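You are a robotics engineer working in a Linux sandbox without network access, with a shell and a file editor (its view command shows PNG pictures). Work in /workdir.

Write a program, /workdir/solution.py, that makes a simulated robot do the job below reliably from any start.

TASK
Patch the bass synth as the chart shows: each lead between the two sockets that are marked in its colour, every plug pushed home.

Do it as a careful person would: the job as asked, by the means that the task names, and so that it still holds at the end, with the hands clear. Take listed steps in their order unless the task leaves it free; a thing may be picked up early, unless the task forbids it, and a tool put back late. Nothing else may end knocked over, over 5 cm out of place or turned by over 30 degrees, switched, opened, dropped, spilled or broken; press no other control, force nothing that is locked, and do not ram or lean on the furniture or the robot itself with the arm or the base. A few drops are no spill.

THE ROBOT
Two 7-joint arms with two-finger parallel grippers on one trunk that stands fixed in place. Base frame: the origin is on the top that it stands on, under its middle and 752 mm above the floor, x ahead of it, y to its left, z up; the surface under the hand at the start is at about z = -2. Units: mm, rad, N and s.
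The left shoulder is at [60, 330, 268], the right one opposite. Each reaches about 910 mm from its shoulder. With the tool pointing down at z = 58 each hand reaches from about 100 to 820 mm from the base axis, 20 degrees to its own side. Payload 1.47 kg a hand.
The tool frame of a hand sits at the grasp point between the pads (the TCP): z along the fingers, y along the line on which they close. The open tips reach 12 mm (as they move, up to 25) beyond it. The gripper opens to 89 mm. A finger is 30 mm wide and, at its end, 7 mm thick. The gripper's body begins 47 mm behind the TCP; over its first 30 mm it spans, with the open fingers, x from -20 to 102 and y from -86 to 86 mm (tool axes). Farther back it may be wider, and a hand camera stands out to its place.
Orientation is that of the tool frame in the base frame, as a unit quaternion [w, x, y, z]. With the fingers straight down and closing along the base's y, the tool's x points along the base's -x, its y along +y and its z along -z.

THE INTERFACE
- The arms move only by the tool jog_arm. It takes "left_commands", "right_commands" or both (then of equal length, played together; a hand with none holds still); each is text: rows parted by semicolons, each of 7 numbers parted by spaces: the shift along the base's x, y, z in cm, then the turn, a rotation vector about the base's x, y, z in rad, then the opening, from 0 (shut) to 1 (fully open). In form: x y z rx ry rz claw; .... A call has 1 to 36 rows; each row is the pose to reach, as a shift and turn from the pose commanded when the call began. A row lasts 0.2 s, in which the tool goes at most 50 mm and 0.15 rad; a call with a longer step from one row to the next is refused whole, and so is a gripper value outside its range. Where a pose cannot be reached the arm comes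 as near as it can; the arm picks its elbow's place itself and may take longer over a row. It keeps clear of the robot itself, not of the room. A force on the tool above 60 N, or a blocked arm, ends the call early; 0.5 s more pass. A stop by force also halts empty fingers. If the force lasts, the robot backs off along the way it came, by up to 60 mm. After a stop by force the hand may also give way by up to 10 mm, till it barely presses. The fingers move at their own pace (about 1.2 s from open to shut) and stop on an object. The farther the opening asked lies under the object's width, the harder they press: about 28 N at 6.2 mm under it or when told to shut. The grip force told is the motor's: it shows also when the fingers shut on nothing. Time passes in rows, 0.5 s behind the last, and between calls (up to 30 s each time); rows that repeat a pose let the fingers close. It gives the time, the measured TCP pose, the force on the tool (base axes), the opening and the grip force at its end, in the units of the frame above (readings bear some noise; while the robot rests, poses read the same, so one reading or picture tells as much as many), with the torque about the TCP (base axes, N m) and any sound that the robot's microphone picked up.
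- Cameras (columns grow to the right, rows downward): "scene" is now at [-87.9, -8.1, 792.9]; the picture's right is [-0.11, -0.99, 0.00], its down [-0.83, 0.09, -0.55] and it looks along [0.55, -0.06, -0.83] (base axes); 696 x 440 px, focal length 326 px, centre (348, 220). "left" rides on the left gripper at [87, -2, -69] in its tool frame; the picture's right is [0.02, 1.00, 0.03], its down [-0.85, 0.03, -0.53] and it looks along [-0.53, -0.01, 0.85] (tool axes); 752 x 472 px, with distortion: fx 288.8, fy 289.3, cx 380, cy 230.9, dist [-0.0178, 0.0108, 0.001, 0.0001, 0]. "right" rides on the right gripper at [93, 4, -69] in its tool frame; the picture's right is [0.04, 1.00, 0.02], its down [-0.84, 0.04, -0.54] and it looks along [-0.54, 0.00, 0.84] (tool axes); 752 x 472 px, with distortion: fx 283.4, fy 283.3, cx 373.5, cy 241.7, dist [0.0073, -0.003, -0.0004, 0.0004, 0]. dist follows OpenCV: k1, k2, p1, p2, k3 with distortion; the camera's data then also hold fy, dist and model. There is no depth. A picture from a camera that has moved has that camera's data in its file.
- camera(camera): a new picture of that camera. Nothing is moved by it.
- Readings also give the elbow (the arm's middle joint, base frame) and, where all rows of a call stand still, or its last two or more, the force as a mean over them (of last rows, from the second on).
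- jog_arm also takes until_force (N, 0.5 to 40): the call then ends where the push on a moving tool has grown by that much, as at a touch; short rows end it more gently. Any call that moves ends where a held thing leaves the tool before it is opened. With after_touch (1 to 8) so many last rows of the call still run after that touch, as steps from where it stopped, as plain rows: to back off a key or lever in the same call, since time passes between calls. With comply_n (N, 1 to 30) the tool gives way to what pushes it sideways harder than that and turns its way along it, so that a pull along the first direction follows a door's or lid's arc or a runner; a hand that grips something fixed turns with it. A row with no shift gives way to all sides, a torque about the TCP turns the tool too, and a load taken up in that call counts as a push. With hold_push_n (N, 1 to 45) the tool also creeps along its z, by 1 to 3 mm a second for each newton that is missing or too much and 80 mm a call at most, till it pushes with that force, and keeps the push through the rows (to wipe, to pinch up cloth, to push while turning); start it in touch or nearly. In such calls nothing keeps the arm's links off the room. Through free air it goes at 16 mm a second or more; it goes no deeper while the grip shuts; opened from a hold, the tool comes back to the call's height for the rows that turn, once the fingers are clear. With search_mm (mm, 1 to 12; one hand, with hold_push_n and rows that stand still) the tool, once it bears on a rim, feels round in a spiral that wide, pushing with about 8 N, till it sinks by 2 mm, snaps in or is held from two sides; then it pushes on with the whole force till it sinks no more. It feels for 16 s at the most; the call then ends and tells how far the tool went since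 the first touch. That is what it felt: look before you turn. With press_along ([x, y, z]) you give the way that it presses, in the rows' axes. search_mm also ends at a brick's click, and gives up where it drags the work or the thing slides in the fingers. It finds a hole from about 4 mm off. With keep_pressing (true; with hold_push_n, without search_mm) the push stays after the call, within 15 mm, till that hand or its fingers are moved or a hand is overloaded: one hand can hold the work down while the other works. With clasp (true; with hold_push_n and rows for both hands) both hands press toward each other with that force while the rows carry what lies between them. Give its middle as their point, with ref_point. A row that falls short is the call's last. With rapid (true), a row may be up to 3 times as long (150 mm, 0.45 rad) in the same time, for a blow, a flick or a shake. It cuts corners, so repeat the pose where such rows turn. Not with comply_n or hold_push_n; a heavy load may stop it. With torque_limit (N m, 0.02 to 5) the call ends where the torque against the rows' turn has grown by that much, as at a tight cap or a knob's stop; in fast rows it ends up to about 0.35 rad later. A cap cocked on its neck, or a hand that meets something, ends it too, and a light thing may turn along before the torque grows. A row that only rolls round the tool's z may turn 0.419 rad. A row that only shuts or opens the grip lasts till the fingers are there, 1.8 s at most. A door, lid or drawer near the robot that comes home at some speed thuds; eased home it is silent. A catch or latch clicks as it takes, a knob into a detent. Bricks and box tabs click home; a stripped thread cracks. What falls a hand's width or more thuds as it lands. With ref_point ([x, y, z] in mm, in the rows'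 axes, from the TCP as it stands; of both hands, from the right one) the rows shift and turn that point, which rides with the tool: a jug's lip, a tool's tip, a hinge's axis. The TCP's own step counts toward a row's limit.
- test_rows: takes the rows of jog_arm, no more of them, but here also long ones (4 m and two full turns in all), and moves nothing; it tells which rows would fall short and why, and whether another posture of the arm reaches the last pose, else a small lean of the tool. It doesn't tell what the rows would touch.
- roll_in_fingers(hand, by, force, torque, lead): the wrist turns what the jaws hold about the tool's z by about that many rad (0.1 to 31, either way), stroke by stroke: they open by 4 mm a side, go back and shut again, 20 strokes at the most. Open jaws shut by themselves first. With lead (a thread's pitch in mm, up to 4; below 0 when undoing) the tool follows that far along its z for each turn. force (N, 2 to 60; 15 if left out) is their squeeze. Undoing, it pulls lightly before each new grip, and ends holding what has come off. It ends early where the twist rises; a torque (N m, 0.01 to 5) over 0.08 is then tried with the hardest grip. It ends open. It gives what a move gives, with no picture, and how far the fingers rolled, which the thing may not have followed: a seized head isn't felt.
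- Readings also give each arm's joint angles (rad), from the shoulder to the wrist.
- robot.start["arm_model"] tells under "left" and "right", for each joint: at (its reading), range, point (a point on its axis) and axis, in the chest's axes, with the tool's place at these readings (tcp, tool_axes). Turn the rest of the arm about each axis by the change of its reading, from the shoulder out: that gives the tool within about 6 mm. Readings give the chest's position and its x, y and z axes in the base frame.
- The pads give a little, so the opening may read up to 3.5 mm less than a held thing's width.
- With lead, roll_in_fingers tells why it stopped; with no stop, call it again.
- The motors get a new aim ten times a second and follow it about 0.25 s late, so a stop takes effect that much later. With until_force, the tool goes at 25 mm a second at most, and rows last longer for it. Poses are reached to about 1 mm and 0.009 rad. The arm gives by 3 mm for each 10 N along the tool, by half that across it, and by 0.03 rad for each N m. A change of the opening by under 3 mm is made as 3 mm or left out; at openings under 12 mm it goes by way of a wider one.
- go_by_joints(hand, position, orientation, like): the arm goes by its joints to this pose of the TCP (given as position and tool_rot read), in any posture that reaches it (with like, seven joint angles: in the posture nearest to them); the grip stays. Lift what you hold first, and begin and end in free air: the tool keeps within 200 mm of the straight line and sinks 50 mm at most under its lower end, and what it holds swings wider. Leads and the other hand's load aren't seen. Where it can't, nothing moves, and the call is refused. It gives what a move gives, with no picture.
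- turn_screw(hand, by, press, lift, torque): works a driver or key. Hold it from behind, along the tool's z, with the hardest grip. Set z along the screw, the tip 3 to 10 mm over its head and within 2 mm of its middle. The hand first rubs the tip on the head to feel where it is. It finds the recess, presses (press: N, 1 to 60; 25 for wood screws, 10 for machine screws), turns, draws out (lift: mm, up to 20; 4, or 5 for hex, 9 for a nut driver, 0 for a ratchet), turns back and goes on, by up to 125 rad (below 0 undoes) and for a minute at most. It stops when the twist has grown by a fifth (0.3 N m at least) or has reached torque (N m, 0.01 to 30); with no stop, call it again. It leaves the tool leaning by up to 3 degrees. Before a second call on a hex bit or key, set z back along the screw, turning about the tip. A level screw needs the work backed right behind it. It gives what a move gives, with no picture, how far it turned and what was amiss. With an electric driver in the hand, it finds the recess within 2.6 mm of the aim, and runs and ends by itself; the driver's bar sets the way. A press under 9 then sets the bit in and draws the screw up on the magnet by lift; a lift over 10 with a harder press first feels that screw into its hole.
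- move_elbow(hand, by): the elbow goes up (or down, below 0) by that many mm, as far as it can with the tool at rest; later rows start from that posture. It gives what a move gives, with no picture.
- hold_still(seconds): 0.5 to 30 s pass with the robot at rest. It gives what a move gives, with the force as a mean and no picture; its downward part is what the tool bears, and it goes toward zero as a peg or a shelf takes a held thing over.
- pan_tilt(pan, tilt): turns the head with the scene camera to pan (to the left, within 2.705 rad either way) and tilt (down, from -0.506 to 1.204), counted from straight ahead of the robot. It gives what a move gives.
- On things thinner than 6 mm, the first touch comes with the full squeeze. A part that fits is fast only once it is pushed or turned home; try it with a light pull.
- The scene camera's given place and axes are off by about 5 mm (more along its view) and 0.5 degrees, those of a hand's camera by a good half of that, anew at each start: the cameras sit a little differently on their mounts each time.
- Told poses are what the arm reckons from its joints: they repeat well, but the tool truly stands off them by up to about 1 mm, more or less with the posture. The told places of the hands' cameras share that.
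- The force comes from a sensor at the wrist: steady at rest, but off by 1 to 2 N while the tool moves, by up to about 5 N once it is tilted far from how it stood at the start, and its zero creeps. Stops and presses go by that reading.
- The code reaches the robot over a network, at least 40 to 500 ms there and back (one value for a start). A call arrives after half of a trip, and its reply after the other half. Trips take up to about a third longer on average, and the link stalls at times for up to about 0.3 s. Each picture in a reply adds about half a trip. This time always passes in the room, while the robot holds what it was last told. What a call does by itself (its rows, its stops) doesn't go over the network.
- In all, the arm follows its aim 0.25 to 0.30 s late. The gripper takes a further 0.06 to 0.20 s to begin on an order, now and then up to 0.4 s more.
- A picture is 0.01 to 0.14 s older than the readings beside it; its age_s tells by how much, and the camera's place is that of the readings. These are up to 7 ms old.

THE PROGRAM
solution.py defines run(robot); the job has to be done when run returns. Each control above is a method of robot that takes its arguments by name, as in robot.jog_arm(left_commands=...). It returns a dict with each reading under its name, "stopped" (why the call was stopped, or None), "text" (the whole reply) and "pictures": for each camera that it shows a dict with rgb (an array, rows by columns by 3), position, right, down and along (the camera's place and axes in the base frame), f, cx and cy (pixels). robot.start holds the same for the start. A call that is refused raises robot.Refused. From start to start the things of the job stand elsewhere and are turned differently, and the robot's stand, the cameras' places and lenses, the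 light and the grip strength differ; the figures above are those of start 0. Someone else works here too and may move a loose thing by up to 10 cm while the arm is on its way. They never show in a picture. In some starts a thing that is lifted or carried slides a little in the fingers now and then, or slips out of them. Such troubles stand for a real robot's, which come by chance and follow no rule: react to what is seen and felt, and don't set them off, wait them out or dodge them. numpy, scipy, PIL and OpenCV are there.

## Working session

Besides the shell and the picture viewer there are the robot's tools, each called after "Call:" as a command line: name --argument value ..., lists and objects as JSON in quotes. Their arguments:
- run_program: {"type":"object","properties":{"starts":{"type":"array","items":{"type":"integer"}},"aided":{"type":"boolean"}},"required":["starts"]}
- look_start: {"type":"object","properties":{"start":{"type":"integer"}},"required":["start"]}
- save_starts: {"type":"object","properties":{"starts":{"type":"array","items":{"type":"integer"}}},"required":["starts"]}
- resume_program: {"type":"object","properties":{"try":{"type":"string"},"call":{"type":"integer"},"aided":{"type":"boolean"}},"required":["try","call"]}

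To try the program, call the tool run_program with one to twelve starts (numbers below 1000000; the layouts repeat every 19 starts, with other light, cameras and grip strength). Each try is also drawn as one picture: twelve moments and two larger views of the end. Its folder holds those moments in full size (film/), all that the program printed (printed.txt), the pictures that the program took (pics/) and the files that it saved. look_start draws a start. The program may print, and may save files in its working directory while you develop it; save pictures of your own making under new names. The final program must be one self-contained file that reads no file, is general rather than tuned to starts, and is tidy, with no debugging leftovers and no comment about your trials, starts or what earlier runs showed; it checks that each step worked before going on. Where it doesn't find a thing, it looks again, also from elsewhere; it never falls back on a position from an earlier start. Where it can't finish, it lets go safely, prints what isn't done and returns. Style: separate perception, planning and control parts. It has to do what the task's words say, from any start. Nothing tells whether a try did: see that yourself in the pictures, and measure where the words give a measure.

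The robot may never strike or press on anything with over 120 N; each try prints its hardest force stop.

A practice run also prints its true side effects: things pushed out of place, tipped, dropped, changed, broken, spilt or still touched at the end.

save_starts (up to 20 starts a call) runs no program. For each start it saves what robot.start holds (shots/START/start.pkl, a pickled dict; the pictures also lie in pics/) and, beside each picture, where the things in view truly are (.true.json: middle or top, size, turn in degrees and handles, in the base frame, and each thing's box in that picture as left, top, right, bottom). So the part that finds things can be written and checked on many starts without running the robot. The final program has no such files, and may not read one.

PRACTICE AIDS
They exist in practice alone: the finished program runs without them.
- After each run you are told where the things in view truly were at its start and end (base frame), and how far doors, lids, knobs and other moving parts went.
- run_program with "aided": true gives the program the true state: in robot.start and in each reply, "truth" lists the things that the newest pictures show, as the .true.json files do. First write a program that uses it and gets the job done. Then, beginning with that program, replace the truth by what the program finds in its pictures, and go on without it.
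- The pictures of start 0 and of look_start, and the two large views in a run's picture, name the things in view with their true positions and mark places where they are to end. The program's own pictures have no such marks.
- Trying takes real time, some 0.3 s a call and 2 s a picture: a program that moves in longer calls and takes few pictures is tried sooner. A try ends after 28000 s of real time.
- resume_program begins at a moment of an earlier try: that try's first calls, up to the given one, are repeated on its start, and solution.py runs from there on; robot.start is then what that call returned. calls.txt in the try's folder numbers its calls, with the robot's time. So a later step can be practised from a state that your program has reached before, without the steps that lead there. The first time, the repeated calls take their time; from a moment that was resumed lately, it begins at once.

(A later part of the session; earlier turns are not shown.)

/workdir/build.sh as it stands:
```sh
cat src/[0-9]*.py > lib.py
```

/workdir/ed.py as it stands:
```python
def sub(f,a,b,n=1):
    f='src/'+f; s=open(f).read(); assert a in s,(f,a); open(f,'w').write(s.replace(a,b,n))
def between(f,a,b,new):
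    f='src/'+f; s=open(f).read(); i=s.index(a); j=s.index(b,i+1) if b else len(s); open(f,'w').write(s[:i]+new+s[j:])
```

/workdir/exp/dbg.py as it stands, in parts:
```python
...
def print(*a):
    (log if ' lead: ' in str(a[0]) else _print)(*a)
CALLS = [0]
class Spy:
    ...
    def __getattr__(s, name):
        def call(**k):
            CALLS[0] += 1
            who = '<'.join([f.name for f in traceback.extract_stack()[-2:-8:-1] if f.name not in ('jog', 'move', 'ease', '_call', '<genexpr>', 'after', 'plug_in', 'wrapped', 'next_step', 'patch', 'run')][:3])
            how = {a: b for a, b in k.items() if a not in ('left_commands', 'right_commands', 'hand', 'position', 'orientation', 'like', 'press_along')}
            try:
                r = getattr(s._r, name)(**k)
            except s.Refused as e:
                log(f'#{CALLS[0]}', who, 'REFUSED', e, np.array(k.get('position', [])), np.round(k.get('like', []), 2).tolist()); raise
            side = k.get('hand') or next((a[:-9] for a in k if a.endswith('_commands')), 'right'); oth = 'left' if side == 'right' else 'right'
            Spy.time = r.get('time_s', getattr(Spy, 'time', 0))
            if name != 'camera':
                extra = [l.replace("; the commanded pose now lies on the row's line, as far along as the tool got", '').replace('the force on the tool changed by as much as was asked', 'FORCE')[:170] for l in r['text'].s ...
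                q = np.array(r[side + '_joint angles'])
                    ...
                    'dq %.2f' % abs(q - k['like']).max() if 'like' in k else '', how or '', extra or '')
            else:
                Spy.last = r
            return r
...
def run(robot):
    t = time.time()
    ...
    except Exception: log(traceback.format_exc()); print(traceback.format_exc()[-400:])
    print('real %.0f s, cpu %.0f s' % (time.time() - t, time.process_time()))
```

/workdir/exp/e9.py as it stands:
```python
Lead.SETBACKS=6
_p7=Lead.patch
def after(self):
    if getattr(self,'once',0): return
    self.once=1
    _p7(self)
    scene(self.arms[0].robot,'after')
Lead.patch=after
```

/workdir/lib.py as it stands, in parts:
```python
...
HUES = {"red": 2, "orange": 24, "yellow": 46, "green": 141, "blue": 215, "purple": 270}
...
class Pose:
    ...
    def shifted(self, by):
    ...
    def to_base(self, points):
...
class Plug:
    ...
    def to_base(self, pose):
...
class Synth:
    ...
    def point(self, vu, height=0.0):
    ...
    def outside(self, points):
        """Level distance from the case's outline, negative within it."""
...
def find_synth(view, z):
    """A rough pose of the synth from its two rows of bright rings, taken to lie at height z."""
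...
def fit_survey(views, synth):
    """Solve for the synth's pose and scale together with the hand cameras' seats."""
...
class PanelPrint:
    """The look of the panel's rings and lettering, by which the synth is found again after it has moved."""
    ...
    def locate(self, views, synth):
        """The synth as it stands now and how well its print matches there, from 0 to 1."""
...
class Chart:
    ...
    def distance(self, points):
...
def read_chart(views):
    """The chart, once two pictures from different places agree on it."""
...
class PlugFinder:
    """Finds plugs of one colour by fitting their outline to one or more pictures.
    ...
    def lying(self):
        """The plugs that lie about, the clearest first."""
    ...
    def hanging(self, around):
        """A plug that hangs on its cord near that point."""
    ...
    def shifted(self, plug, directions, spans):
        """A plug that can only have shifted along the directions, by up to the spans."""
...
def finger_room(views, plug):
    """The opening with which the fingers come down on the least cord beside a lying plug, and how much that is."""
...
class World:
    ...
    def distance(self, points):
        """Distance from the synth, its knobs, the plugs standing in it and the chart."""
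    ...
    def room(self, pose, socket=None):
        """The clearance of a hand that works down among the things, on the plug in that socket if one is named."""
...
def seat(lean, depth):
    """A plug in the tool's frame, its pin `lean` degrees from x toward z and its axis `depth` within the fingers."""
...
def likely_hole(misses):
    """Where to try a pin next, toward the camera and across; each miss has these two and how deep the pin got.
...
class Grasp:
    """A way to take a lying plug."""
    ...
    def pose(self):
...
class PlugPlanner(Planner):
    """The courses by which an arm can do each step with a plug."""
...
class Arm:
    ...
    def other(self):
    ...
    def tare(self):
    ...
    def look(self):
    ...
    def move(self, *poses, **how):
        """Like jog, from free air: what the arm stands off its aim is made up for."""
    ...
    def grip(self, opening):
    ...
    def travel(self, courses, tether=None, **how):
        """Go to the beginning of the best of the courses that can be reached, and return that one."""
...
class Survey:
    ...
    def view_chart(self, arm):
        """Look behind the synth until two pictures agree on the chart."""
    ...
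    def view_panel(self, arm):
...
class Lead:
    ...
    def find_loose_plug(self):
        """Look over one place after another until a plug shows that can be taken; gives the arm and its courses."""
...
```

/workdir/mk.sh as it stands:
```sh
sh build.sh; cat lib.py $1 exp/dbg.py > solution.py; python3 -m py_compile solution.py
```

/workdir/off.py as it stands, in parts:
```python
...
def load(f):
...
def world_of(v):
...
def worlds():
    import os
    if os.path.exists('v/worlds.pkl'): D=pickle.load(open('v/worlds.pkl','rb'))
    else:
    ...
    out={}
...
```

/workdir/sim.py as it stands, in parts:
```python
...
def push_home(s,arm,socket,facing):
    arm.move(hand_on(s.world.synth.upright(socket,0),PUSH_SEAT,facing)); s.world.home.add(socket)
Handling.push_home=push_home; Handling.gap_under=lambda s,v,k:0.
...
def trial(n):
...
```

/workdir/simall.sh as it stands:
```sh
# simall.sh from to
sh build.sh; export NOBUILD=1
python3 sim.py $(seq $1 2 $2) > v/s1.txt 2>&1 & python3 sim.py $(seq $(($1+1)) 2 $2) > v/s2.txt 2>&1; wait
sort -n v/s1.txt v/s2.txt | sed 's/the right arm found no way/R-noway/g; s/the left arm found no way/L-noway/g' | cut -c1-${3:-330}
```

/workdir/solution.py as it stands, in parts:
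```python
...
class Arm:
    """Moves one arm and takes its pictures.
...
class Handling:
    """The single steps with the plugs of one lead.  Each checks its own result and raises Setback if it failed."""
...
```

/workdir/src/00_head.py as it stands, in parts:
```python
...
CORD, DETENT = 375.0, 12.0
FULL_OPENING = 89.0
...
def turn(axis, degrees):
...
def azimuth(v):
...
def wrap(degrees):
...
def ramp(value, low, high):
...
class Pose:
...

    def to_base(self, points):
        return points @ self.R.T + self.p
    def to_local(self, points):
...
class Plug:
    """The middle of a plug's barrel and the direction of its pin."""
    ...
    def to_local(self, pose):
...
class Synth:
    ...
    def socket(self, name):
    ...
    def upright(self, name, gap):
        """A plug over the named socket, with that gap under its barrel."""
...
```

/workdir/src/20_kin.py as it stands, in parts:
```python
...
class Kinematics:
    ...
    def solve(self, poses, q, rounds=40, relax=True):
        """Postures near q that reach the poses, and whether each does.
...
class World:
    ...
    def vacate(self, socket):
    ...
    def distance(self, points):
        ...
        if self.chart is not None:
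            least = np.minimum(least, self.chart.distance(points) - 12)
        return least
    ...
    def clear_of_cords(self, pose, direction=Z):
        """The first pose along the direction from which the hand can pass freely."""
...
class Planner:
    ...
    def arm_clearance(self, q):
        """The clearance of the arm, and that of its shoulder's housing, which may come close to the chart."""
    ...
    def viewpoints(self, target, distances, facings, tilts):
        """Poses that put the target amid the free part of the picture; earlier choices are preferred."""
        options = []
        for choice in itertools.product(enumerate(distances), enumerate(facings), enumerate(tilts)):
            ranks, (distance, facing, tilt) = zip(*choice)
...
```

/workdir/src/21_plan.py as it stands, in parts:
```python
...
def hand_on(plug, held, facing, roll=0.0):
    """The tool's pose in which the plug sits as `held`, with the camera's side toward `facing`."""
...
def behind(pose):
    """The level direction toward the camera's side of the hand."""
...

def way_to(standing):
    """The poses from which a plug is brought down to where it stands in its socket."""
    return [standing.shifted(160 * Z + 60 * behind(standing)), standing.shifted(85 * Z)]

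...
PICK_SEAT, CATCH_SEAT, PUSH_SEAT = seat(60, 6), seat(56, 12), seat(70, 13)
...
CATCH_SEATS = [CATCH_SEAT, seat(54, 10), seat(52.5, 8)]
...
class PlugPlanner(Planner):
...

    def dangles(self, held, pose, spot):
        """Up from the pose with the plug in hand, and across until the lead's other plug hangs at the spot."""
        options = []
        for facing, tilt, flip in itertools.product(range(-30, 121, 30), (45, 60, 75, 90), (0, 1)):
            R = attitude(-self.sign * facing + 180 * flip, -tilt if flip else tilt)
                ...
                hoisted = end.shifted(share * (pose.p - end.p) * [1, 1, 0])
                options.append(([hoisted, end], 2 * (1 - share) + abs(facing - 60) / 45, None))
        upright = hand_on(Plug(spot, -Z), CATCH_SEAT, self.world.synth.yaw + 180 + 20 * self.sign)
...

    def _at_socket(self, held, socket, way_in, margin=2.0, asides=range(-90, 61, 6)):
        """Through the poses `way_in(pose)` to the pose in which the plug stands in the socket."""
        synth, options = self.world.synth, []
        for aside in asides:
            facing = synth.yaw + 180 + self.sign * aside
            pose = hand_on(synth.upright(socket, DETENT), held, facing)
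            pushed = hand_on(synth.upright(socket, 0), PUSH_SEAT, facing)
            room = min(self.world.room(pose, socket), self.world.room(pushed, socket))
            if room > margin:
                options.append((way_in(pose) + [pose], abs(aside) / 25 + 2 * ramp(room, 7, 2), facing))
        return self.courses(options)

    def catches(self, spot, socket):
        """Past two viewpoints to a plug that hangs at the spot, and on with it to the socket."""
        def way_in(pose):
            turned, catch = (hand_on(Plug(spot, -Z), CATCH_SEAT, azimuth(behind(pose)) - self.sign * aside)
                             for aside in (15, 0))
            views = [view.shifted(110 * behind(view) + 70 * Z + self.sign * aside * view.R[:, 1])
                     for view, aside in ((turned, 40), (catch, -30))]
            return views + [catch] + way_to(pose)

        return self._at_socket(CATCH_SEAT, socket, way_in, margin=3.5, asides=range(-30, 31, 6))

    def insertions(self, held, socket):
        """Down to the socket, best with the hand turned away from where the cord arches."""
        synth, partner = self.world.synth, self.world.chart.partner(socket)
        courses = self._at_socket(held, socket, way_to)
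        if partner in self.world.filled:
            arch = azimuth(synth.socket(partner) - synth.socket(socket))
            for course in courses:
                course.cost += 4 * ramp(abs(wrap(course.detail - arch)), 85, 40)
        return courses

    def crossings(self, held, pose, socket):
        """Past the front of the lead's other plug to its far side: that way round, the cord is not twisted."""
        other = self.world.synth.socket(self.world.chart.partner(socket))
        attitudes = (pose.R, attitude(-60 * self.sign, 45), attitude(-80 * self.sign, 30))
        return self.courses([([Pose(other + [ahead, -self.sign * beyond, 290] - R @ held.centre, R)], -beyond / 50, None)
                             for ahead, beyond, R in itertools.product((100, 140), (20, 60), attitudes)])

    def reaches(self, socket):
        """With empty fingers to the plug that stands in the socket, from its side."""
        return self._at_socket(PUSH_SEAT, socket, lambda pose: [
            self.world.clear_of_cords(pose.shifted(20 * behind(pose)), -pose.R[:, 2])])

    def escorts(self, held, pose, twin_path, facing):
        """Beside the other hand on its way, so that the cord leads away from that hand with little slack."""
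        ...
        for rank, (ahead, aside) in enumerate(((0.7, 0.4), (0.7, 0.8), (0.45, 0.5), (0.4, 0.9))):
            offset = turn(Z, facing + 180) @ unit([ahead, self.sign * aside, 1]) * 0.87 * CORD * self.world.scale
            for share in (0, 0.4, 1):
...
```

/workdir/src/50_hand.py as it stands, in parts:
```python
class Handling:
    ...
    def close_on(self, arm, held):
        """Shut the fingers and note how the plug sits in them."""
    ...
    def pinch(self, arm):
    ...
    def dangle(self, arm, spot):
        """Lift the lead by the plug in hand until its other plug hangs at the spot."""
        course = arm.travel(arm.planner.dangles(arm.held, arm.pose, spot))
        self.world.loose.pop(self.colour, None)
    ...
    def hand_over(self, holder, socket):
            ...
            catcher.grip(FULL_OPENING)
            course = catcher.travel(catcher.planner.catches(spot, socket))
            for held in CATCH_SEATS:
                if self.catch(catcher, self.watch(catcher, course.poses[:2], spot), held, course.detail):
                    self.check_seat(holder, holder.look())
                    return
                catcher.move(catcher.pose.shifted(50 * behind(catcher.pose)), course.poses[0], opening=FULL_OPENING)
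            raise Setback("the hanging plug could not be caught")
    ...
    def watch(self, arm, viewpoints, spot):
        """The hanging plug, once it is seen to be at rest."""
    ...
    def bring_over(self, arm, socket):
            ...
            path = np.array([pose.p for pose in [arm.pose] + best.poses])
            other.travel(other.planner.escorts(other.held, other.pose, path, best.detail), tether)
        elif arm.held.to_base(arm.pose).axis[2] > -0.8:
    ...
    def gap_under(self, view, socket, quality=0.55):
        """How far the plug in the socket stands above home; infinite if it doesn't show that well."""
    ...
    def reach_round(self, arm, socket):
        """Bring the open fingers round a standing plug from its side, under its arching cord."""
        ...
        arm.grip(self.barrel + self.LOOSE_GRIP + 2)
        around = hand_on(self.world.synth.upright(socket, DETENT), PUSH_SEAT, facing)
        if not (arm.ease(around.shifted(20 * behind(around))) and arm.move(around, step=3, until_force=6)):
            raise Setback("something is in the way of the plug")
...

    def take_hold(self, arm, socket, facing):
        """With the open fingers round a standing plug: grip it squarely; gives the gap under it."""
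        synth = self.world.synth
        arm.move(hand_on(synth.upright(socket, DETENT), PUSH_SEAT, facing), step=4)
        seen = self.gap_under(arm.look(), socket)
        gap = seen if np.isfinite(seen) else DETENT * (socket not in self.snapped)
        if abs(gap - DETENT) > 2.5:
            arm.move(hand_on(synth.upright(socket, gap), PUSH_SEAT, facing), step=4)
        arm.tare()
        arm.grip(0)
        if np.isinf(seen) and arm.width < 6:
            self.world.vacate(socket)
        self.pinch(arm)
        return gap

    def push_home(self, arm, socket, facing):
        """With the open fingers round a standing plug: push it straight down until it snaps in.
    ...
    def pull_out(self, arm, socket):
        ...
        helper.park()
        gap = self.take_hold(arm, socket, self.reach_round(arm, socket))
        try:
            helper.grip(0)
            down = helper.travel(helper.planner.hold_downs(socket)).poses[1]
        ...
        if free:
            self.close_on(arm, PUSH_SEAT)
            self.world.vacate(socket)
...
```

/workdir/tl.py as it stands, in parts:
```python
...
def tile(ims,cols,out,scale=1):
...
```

```bash
cd /workdir && python3 - <<'EOF'
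import pickle,glob,numpy as np
np.set_printoptions(suppress=True,precision=2,linewidth=200)
n=0
for f in sorted(glob.glob('runs/017_*/v*.pkl')):
    if any(k in f for k in('view_','find_loose','inspect')): continue
    x=pickle.load(open(f,'rb'))
    if abs(x['q'][6])>2.86: print(f[9:-4].ljust(32),x['side'][0],x['tool'][0].round(),x['q']); n+=1
    if n>25: break
EOF
grep -h "out of reach" runs/017_*/log.txt | cut -c1-330 | head -8
```

```text
start191/v0228_insert            l [401. -25. 255.] [ 2.64  0.76 -1.87  2.3   0.64  0.72 -2.89]
start191/v0498_insert            l [424.  92. 254.] [ 2.86  0.68 -2.24  2.55  0.53  0.6  -3.06]
start191/v0608_insert            l [428. 130. 253.] [ 3.    0.65 -2.44  2.62  0.41  0.56 -3.06]
start198/v0453_watch             r [404. -86. 387.] [ 1.04 -0.67 -0.33  2.37 -0.33  0.83 -2.92]
start198/v0457_watch             r [404. -87. 387.] [ 1.07 -0.68 -0.35  2.38 -0.35  0.83 -2.91]
start202/v0102_insert            r [ 501. -117.  261.] [ 2.27  0.83 -1.9   2.3   0.77  0.78 -3.06]
start202/v0672_watch             l [399. 128. 386.] [ 0.98 -0.78 -0.33  2.44 -0.36  0.88 -2.9 ]
start202/v0676_watch             l [398. 127. 387.] [ 1.   -0.79 -0.34  2.43 -0.38  0.89 -2.89]
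start203/v0151_watch             r [ 430. -149.  385.] [ 0.79 -0.69 -0.25  2.4  -0.32  0.83 -2.87]
start203/v0833_insert            r [ 475. -136.  257.] [ 0.02 -0.41  0.44  2.52  0.14  0.47 -3.04]
start207/v0725_insert            r [ 476. -125.  264.] [-0.13 -0.42  0.61  2.48  0.12  0.53 -2.88]
#488 1126.4 r rise [477.8, 121.3, 244.9] F [-0.9, -0.9, 1.5] w 21.6 M [0.13, -0.06, 0.06]  {'until_force': 4.0} ['right hand out of reach, approached as far as the arm can: row 7 (row 7: the arm would meet the other arm; short by 27.0 mm and 0.0 rad)']
#598 1419.5 r rise [480.1, 149.2, 252.2] F [-1.3, -1.1, 1.5] w 22.4 M [0.13, -0.11, 0.06]  {'until_force': 4.0} ['right hand out of reach, approached as far as the arm can: row 7 (row 7: the arm would meet the other arm; short by 29.0 mm and 0.0 rad)']
#450 1017.3 r hand_back [491.6, 95.3, 411.5] F [0.2, 0.0, -0.3] w 88.8 other [425.0, 45.9, 734.5] [0.5, 0.7, 3.0]  {'until_force': 4.0} ['right hand out of reach, approached as far as the arm can: row 3 (row 3: the arm is stretched; short by 16.0 mm and 0.0 rad)']
#458 1034.7 l empty_hands [424.6, 45.2, 727.6] F [-0.4, -0.2, 4.8] w 14.4  {'until_force': 4.0} ['left hand out of reach, approached as far as the arm can: row 1 (row 1: the arm would meet the other arm; short by 22.0 mm and 0.0 rad)', 'the right forearm leant on something, up to 5 N']
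#978 2468.0 r rise [522.6, 257.3, 250.2] F [-0.3, 1.0, -1.4] w 21.2 M [-0.15, -0.12, -0.08]  {'until_force': 4.0} ['right hand out of reach, approached as far as the arm can: row 6 (row 6: the arm is stretched; short by 10.0 mm and 0.0 rad)', 'hardest press of base, trunk or arm so far: 34 N']
#983 2472.8 r rise [531.7, 255.0, 241.2] F [-0.2, 0.5, -2.0] w 21.2 M [-0.08, -0.16, -0.07]  {'until_force': 4.0} ['right hand out of reach, approached as far as the arm can: row 1 (row 1: the arm is stretched; short by 11.0 mm and 0.0 rad)', 'hardest press of base, trunk or arm so far: 34 N']
#987 2475.9 r rise [530.6, 253.1, 249.5] F [0.2, 0.7, -0.8] w 21.2 M [-0.14, -0.04, -0.07]  {'until_force': 4.0} ['right hand out of reach, approached as far as the arm can: row 1 (row 1: the arm is stretched; short by 18.0 mm and 0.0 rad)', 'hardest press of base, trunk or arm so far: 34 N']
#992 2480.1 r rise [529.0, 257.4, 241.3] F [-0.3, 0.9, -1.5] w 21.2 M [-0.14, -0.16, -0.08]  {'until_force': 4.0} ['right hand out of reach, approached as far as the arm can: row 1 (row 1: the arm is stretched; short by 15.0 mm and 0.0 rad)', 'hardest press of base, trunk or arm so far: 34 N']
```

```bash
cd /workdir && cat > t25.py <<'EOF'
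from off import *
D=pickle.load(open('v/worlds.pkl','rb')); W=worlds()
ims=[]
for k,w in W.items():
    im=np.full((300,420,3),255,np.uint8); px=lambda p:(int(210-p[1]*.3),int(290-p[0]*.35))
    c=w.synth.point([[-152,-162],[-152,162],[70,162],[70,-162]]); cv2.polylines(im,[np.array([px(p) for p in c])],True,(0,0,0))
    f=w.chart.frame; h=4.5*w.chart.pitch; b=(w.table-f.p[2])/f.R[2,1]
    cv2.polylines(im,[np.array([px(f.to_base(np.array(p))) for p in ([-h,b,0],[h,b,0],[h,4.7*w.chart.pitch,0],[-h,4.7*w.chart.pitch,0])])],True,(120,120,120))
    for s in (1,-1): cv2.circle(im,px([60,330*s]),20,(0,0,0))
    for c,v in D[k]['plugs'].items():
        col=tuple(int(x) for x in cv2.cvtColor(np.uint8([[[HUES[c]/2,255,220]]]),cv2.COLOR_HSV2RGB)[0,0])
        for p,a in v: cv2.line(im,px(p-20*a),px(p+44*a),col,2); cv2.circle(im,px(p),3,col,-1)
    cv2.putText(im,str(k),(5,20),0,.6,(0,0,0)); ims.append(im)
ims.append(ims[0]*0+255)
cv2.imwrite('v/t.jpg',np.vstack([np.hstack(ims[i:i+4]) for i in range(0,20,4)])[...,::-1])
EOF
python3 t25.py
```

```text
(no output)
```

View /workdir/v/t.jpg

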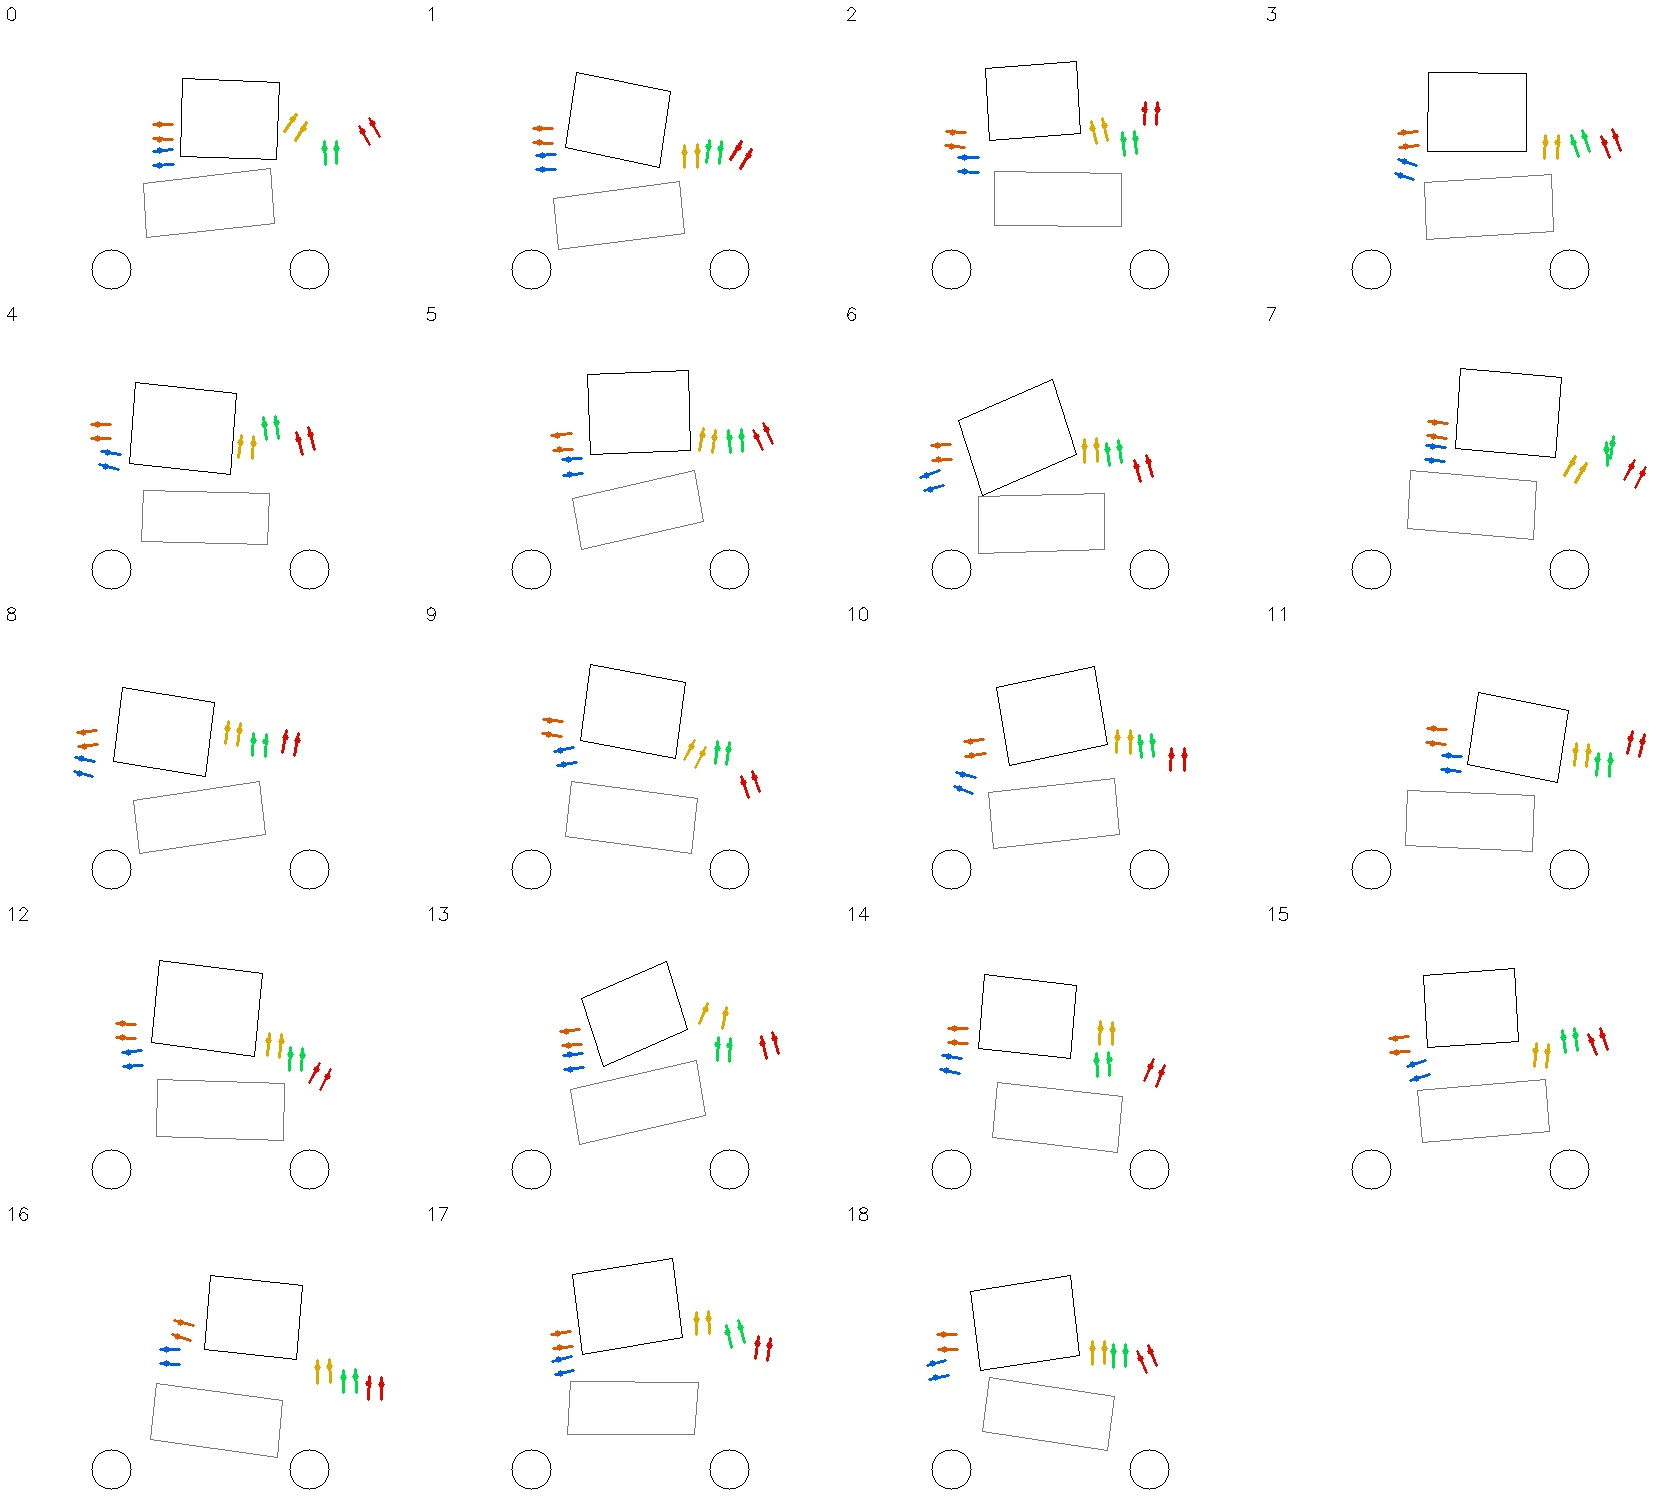

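```bash
cd /workdir && cat > dg3.py <<'EOF'
import sys,sim,lib
from lib import *
_g=PlugPlanner.grasps
def g(s,plugs,views,tried):
    r=_g(s,plugs,views,tried)
    if not r:
        w=s.world
        for p in plugs:
            print(p.centre,p.axis,w.synth.outside(p.centre),w.chart.distance(p.centre))
            for lean in (60,30,0,-30,-55,150,180,210,235):
                o=[]
                for roll in (0,8,-8,18,-18,28,-28):
                    G=Grasp(p,seat(lean,6.3),roll); o.append('%4.0f/%3.0f'%(w.room(G.pose.shifted(3*Z)),w.room(G.pose.shifted(45*G.away))))
                print(lean,*o)
        sys.exit()
    return r
PlugPlanner.grasps=g
sim.trial(int(sys.argv[1]))
EOF
python3 dg3.py 55
```

```text
[323.6 220.2   5.3] [ 0.4 -0.9 -0. ] 81.42191272168085 30.243663072114263
60    2/ 14   -1/  7    3/ 21   -4/ -2    3/ 29   -6/-12    1/ 36
30   -4/ -1  -12/-11   -2/ 16  -13/-14    2/ 29  -13/-13    1/ 36
0  -13/  0  -14/-13   -7/ 17  -14/-14   -1/ 28  -14/-14    0/ 35
-30  -23/ -5  -22/ -9  -26/ -6  -19/-14  -30/ -7  -18/-14  -31/ -6
-55  -42/-35  -45/-33  -38/-38  -49/-31  -39/-41  -53/-29  -41/-45
150   -4/ -1  -12/-11   -2/ 16  -13/-14    2/ 29  -13/-13    1/ 36
180  -13/  0  -14/-13   -7/ 17  -14/-14   -1/ 28  -14/-14    0/ 35
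210  -12/  8  -14/ -9    0/ 21  -14/-14   -1/ 29  -14/-14   -1/ 28
235  -25/ -2  -26/ -6  -27/ -5  -26/-13  -31/ -7  -24/-14  -31/ -4
[284.3 209.9   5.3] [ 0.1 -1.  -0. ] 91.09819035844345 14.929076696400758
60   -7/-13   -8/-14   -8/ -8   -9/ -4  -12/ -3  -12/-13  -14/  2
30  -12/-14  -12/-14  -14/-13  -14/-10  -14/ -6  -13/-13  -14/  1
0  -13/-14  -14/-14  -14/-13  -14/-14  -14/-10  -14/-14  -14/ -3
-30  -14/-14  -14/-14  -14/-14  -14/-14  -14/ -3  -14/-14  -14/  2
-55  -14/-14  -15/-14  -15/-14  -17/-14  -17/-14  -18/-14  -18/-14
150  -12/-14  -12/-14  -14/-13  -13/-11  -14/ -6  -12/-13  -14/  1
180  -13/-14  -14/-14  -14/-13  -14/-14  -14/-10  -14/-14  -14/ -3
210  -14/-14  -14/-14  -14/-14  -14/-14  -14/ -3  -14/-14  -14/  2
235  -14/-14  -14/-14  -14/-14  -14/-14  -14/-11  -14/-14  -16/ -7
```

```bash
cd /workdir && cat > e.py <<'EOF'
from ed import *
sub('20_kin.py','self.chart.distance(points) - 12)','self.chart.distance(points) - 5 - 7 * ramp(points[..., 2], 80, 200))')
between('21_plan.py','''    def _at_socket(''','''    def crossings(''','''    def _at_socket(self, held, socket, way_in, margin=2.0, asides=range(-90, 61, 6)):
        """Through the poses `way_in(pose, swivel)` to the pose in which the plug stands in the socket.

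        The hand may be swivelled while it is high up, where its wrist would else be at the end of its range.
        """
        synth, options = self.world.synth, []
        for aside in asides:
            facing = synth.yaw + 180 + self.sign * aside
            pose = hand_on(synth.upright(socket, DETENT), held, facing)
            pushed = hand_on(synth.upright(socket, 0), PUSH_SEAT, facing)
            room = min(self.world.room(pose, socket), self.world.room(pushed, socket))
            for swivel in (0, 20, 40) if room > margin else ():
                cost = abs(aside) / 25 + 2 * ramp(room, 7, 2) + swivel / 30
                options.append((way_in(pose, self.sign * swivel) + [pose], cost, facing))
        return self.courses(options)

    def catches(self, spot, socket):
        """Past two viewpoints to a plug that hangs at the spot, and on with it to the socket."""
        def way_in(pose, swivel):
            turned, catch = (hand_on(Plug(spot, -Z), CATCH_SEAT, azimuth(behind(pose)) + swivel - self.sign * aside)
                             for aside in (15, 0))
            views = [view.shifted(110 * behind(view) + 70 * Z + self.sign * aside * view.R[:, 1])
                     for view, aside in ((turned, 40), (catch, -30))]
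            return views + [catch] + way_to(pose, swivel)

        return self._at_socket(CATCH_SEAT, socket, way_in, margin=3.5, asides=range(-42, 31, 6))

    def insertions(self, held, socket):
        """Down to the socket, best with the hand turned away from where the cord arches."""
        synth, partner = self.world.synth, self.world.chart.partner(socket)
        courses = self._at_socket(held, socket, way_to)
        if partner in self.world.filled:
            arch = azimuth(synth.socket(partner) - synth.socket(socket))
            for course in courses:
                course.cost += 4 * ramp(abs(wrap(course.detail - arch)), 85, 40)
        return courses

    def push_seat(self, q, socket, facing):
        """The most upright grip in which the arm, from that posture, gets the plug home without stretching."""
        seats = [seat(lean, 13) for lean in (70, 66, 62, 59)]
        poses = [hand_on(self.world.synth.upright(socket, 0), held, facing) for held in seats]
        q, reached = self.kinematics.solve(poses, np.tile(q, (len(seats), 1)), 10, relax=False)
        room = np.array([self.world.room(pose, socket) for pose in poses])
        cost = ~reached + ramp(q[:, 3], 1, 0.6) + ramp(self.arm_clearance(q)[0], 15, -15) + ramp(room, 2, -2)
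        return seats[np.argmin(cost + 0.1 * np.arange(len(seats)))]

''')
between('21_plan.py','''        return self._at_socket(PUSH_SEAT, socket, lambda pose: [''','''    def escorts(''','''        def way_in(pose, swivel):
            return [self.world.clear_of_cords(pose.shifted(20 * behind(pose)).swivelled(swivel), -pose.R[:, 2])]

        return self._at_socket(seat(64, 13), socket, way_in)

''')
sub('21_plan.py','''def way_to(standing):''','''def way_to(standing, swivel=0.0):''')
sub('21_plan.py','''60 * behind(standing)), standing''','''60 * behind(standing)).swivelled(swivel), standing''')
sub('00_head.py','''    def to_base(self, points):''','''    def swivelled(self, degrees):
        return Pose(self.p, turn(Z, degrees) @ self.R)

    def to_base(self, points):''')
sub('50_hand.py','''            course = catcher.travel(catcher.planner.catches(spot, socket))
            for held in CATCH_SEATS:
                if self.catch(catcher, self.watch(catcher, course.poses[:2], spot), held, course.detail):
''','''            poses = catcher.travel(catcher.planner.catches(spot, socket)).poses
            for held in CATCH_SEATS:
                if self.catch(catcher, self.watch(catcher, poses[:2], spot), held, azimuth(behind(poses[2]))):
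''')
sub('50_hand.py','''course.poses[0], opening=FULL_OPENING)''','''poses[0], opening=FULL_OPENING)''')
sub('50_hand.py','''        around = hand_on(self.world.synth.upright(socket, DETENT), PUSH_SEAT, facing)
''','''        held = arm.planner.push_seat(arm.q, socket, facing)
        around = hand_on(self.world.synth.upright(socket, DETENT), held, facing)
''')
between('50_hand.py','''    def take_hold(''','''    def push_home(''','''    def take_hold(self, arm, socket, facing):
        """With the open fingers round a standing plug: grip it squarely; gives the gap under it."""
        synth, held = self.world.synth, arm.planner.push_seat(arm.q, socket, facing)
        arm.move(hand_on(synth.upright(socket, DETENT), held, facing), step=4)
        seen = self.gap_under(arm.look(), socket)
        gap = seen if np.isfinite(seen) else DETENT * (socket not in self.snapped)
        if abs(gap - DETENT) > 2.5:
            arm.move(hand_on(synth.upright(socket, gap), held, facing), step=4)
        arm.tare()
        arm.grip(0)
        if np.isinf(seen) and arm.width < 6:
            self.world.vacate(socket)
        self.pinch(arm)
        return gap

''')
sub('50_hand.py','''        gap = self.take_hold(arm, socket, self.reach_round(arm, socket))
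''','''        gap = self.take_hold(arm, socket, self.reach_round(arm, socket))
        held = self.world.synth.upright(socket, gap).to_local(arm.pose)
''')
sub('50_hand.py','self.close_on(arm, PUSH_SEAT)','self.close_on(arm, held)')
# vary the dangle with misses; shorter escort
sub('21_plan.py','''    def dangles(self, held, pose, spot):
        """Up from the pose with the plug in hand, and across until the lead's other plug hangs at the spot."""
        options = []
''','''    def dangles(self, held, pose, spot, misses):
        """Up from the pose with the plug in hand, and across until the lead's other plug hangs at the spot."""
        options, best_facing = [], (60, 0, 120)[misses % 3]
''')
sub('21_plan.py','abs(facing - 60) / 45','abs(facing - best_facing) / 45')
sub('50_hand.py','arm.planner.dangles(arm.held, arm.pose, spot))','arm.planner.dangles(arm.held, arm.pose, spot, self.misses[arm] - 1))')
sub('21_plan.py','def escorts(self, held, pose, twin_path, facing):','def escorts(self, held, pose, twin_path, facing, misses):')
sub('21_plan.py','''        options = []
        for rank, (ahead, aside)''','''        options, apart = [], (0.85 - 0.08 * misses) * CORD * self.world.scale
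        for rank, (ahead, aside)''')
sub('21_plan.py','* 0.87 * CORD * self.world.scale','* apart')
sub('50_hand.py','''            other.travel(other.planner.escorts(other.held, other.pose, path, best.detail), tether)''','''            other.travel(other.planner.escorts(other.held, other.pose, path, best.detail, self.misses[arm] - 1), tether)''')
s=open('sim.py').read()
s=s.replace("hand_on(s.world.synth.upright(socket,0),PUSH_SEAT,facing)","hand_on(s.world.synth.upright(socket,0),arm.planner.push_seat(arm.q,socket,facing),facing)")
open('sim.py','w').write(s)
EOF
python3 e.py; python3 chk.py; sh simall.sh 0 56 | grep -v "MB$" | sed 's/ [a-z]:setdown=-1@set_down/ sd/g'
```

```text
set()
[1210]
2 OK 352c 1180s cpu18 110MB sd sd
4 OK 339c 1188s cpu21 116MB y:hand=-1@pick_up sd
8 OK 316c 1121s cpu17 123MB o:housing=-14@insert
16 OK 337c 1168s cpu39 137MB p:housing=-9@rise r:housing=-10@find_loose_plug sd
17 OK 343c 1178s cpu16 128MB sd
21 OK 351c 1188s cpu15 128MB sd sd
23 OK 355c 1249s cpu20 128MB y:hand=-1@pick_up sd sd
24 OK 348c 1202s cpu16 137MB sd
25 OK 330c 1180s cpu22 128MB sd
27 OK 320c 1122s cpu20 136MB o:housing=-14@insert
30 OK 350c 1193s cpu28 148MB sd
31 OK 339c 1196s cpu20 136MB sd
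33 OK 331c 1153s cpu27 136MB sd
35 OK 342c 1165s cpu69 143MB p:housing=-10@rise r:housing=-10@set_down sd
39 OK 320c 1112s cpu13 143MB b:housing=-13@rise
42 OK 338c 1197s cpu18 148MB y:hand=-1@pick_up sd
46 OK 320c 1122s cpu16 148MB o:housing=-11@insert b:arms=2@rise
52 OK 324c 1140s cpu16 148MB sd
54 OK 343c 1171s cpu37 148MB p:housing=-9@rise r:housing=-10@set_down sd [red:L-noway@hand_over]x1
55 OK 348c 1185s cpu15 143MB sd
```

```bash
cd /workdir && F=0.3 sh simall.sh 0 18 500 | sed 's/ [a-z]:setdown=-1@set_down/ sd/g'
```

```text
0 OK 348c 1199s cpu16 110MB
1 OK 369c 1264s cpu24 114MB
2 OK 633c 2308s cpu35 111MB sd sd sd sd [yellow:L-noway@hand_over]x1 [purple:R-noway@hand_over]x1 [blue:R-noway@hand_over]x2 [red:L-noway@hand_over]x1
3 OK 436c 1480s cpu29 114MB r:wind=-158@insert [purple:R-noway@hand_over]x1
4 OK 362c 1246s cpu31 117MB y:hand=-1@pick_up sd
5 OK 341c 1186s cpu15 114MB
6 OK 345c 1245s cpu22 117MB [green:L-noway@hand_over]x1
7 OK 381c 1323s cpu26 114MB
8 OK 368c 1316s cpu22 123MB o:wind=-135@rise o:housing=-14@insert b:reach=-9@hand_back b:link=-0@hand_back b:arms=-22@rise b:wind=-167@insert
9 OK 356c 1230s cpu21 118MB
10 OK 399c 1328s cpu25 123MB r:reach=-10@rise
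11 OK 515c 1827s cpu30 128MB sd [purple:R-noway@hand_over]x1
12 OK 403c 1461s cpu24 123MB sd [purple:R-noway@hand_over]x1
13 OK 363c 1229s cpu17 128MB [purple:R-noway@hand_over]x1 [red:L-noway@hand_over]x1
14 OK 428c 1559s cpu26 124MB sd sd [purple:R-noway@hand_over]x1
15 OK 363c 1208s cpu18 128MB [purple:R-noway@hand_over]x1
16 OK 490c 1741s cpu43 134MB y:wind=-135@insert p:housing=-9@rise sd r:housing=-10@find_loose_plug sd [orange:R-noway@hand_over]x1 [blue:R-noway@hand_over]x1
17 OK 485c 1704s cpu30 128MB sd sd
18 OK 480c 1739s cpu22 134MB sd sd
```

```bash
cd /workdir && cat > e.py <<'EOF'
from ed import *
sub('21_plan.py','(60, 0, 120)[misses % 3]','(60, 110, 25)[misses % 3]')
sub('21_plan.py','''        return self.courses([([Pose(other + [ahead, -self.sign * beyond, 290] - R @ held.centre, R)], -beyond / 50, None)
                             for ahead, beyond, R in''','''        return self.courses([([Pose(other + [ahead, -self.sign * past, 290] - R @ held.centre, R)], -past / 50, None)
                             for ahead, past, R in''')
EOF
python3 e.py; python3 chk.py; cat exp/e9.py > exp/e10.py; cat >> exp/e10.py <<'EOF'
_ph=Handling.push_home; _pr=Arm.press; SKIP=[0]
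def push_home(self,*a):
    SKIP[0]=self.colour=='blue'
    return _ph(self,*a)
Handling.push_home=push_home
def press(self,h,f,s):
    return False if SKIP[0] and f==32 else _pr(self,h,f,s)
Arm.press=press
EOF
sed -i "s/'wrapped', 'next_step', 'patch', 'run')\]\[:3\])/'wrapped', 'next_step', 'patch', 'run') and f.lineno < LIB][:3])/; s/^CALLS = \[0\]/CALLS = [0]; LIB = run.__code__.co_firstlineno + 14/" exp/dbg.py; sed -i "s/print('real %.0f s, cpu %.0f s' % (time.time() - t, time.process_time()))/print('real %.0f s, cpu %.0f s, %d MB' % (time.time() - t, time.process_time(), __import__('resource').getrusage(0).ru_maxrss \/\/ 1024))/" exp/dbg.py; sh mk.sh exp/e10.py; grep -n "LIB" solution.py | cut -c1-120; free -m
```

```text
set()
[1226]
2079:CALLS = [0]; LIB = run.__code__.co_firstlineno + 14
2086:            who = '<'.join([f.name for f in traceback.extract_stack()[-2:-8:-1] if f.name not in ('jog', 'move', 'e
               total        used        free      shared  buff/cache   available
Mem:            3984         374        3155          13         691        3610
Swap:              0           0           0
```

```bash
cd /workdir && sed -n 1226p lib.py; sed -n 1227p lib.py; cat > t26.py <<'EOF'
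from off import *
import resource
d=sys.argv[1]
ch=[load(f) for f in sorted(glob.glob(d+'/v*view_chart.pkl'))]; print(read_chart(ch).patch)
pv=[load(f) for f in sorted(glob.glob(d+'/v*view_panel.pkl'))]
s,cal=fit_survey(pv,find_synth(pv[0],58)); print(s,cal['left'].hues); P=PanelPrint(pv,s); print(resource.getrusage(0).ru_maxrss//1024); del pv
v=[load(f) for f in sorted(glob.glob(d+'/v*find_loose_plug.pkl'))[:2]]; w=world_of(v[0]); t=time.time(); pl=PlugFinder(v,'yellow',w).lying(); print(pl,finger_room(v,pl[0]),P.locate(v,s),time.time()-t)
v=[load(f) for f in sorted(glob.glob(d+'/v*watch.pkl'))[:2]]; print(PlugFinder(v,'yellow',w).hanging(np.array([490,40,310.])))
print(likely_hole(np.zeros((0,3))),likely_hole(np.array([[-2,0,-3.9]])),likely_hole(np.array([[-2,0,.6]])),resource.getrusage(0).ru_maxrss//1024)
EOF
python3 t26.py runs/017_start191
```

```text
        return self.courses([([Pose(other + [ahead, -self.sign * past, 290] - R @ held.centre, R)], -past / 50, None)
                             for ahead, past, R in itertools.product((100, 140), (20, 60), attitudes)])
{'red': [(0, 0), (0, 3)], 'purple': [(0, 1), (1, 1)], 'green': [(0, 2), (1, 4)], 'orange': [(0, 4), (1, 5)], 'blue': [(0, 5), (1, 6)], 'yellow': [(1, 0), (1, 2)]}
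Synth(origin=array([526.1,  33.7,  52.6]), yaw=np.float64(-9.961604516635276), scale=np.float64(0.9834422690675246)) {'red': 2.9226531982421875, 'orange': 24.392181396484375, 'yellow': 44.950347900390625, 'green': 136.92855834960938, 'blue': 214.36801147460938, 'purple': 266.45652770996094}
255
[Plug(centre=array([ 393.2, -183.1,   -1.5]), axis=array([-1., -0.,  0.]), quality=np.float64(0.9245990586460084)), Plug(centre=array([ 394.8, -223.6,   -1.5]), axis=array([-1., -0.,  0.]), quality=np.float64(0.9213738962447733)), Plug(centre=array([258.1, -80.3,  -1.5]), axis=array([ 0.6, -0.8,  0. ]), quality=np.float64(0.45943562212519173))] (28, np.float32(0.0)) (Synth(origin=array([526.2,  33.1,  52.6]), yaw=np.float64(-9.824804516635277), scale=np.float64(0.9834422690675246)), np.float64(0.915227875760919)) 1.0823173522949219
Plug(centre=array([500. ,  66.1, 296. ]), axis=array([-0.1, -0. , -1. ]), quality=np.float64(0.8773888796567917))
[-2.  0.] [2. 0.] [0.5 0. ] 255
```

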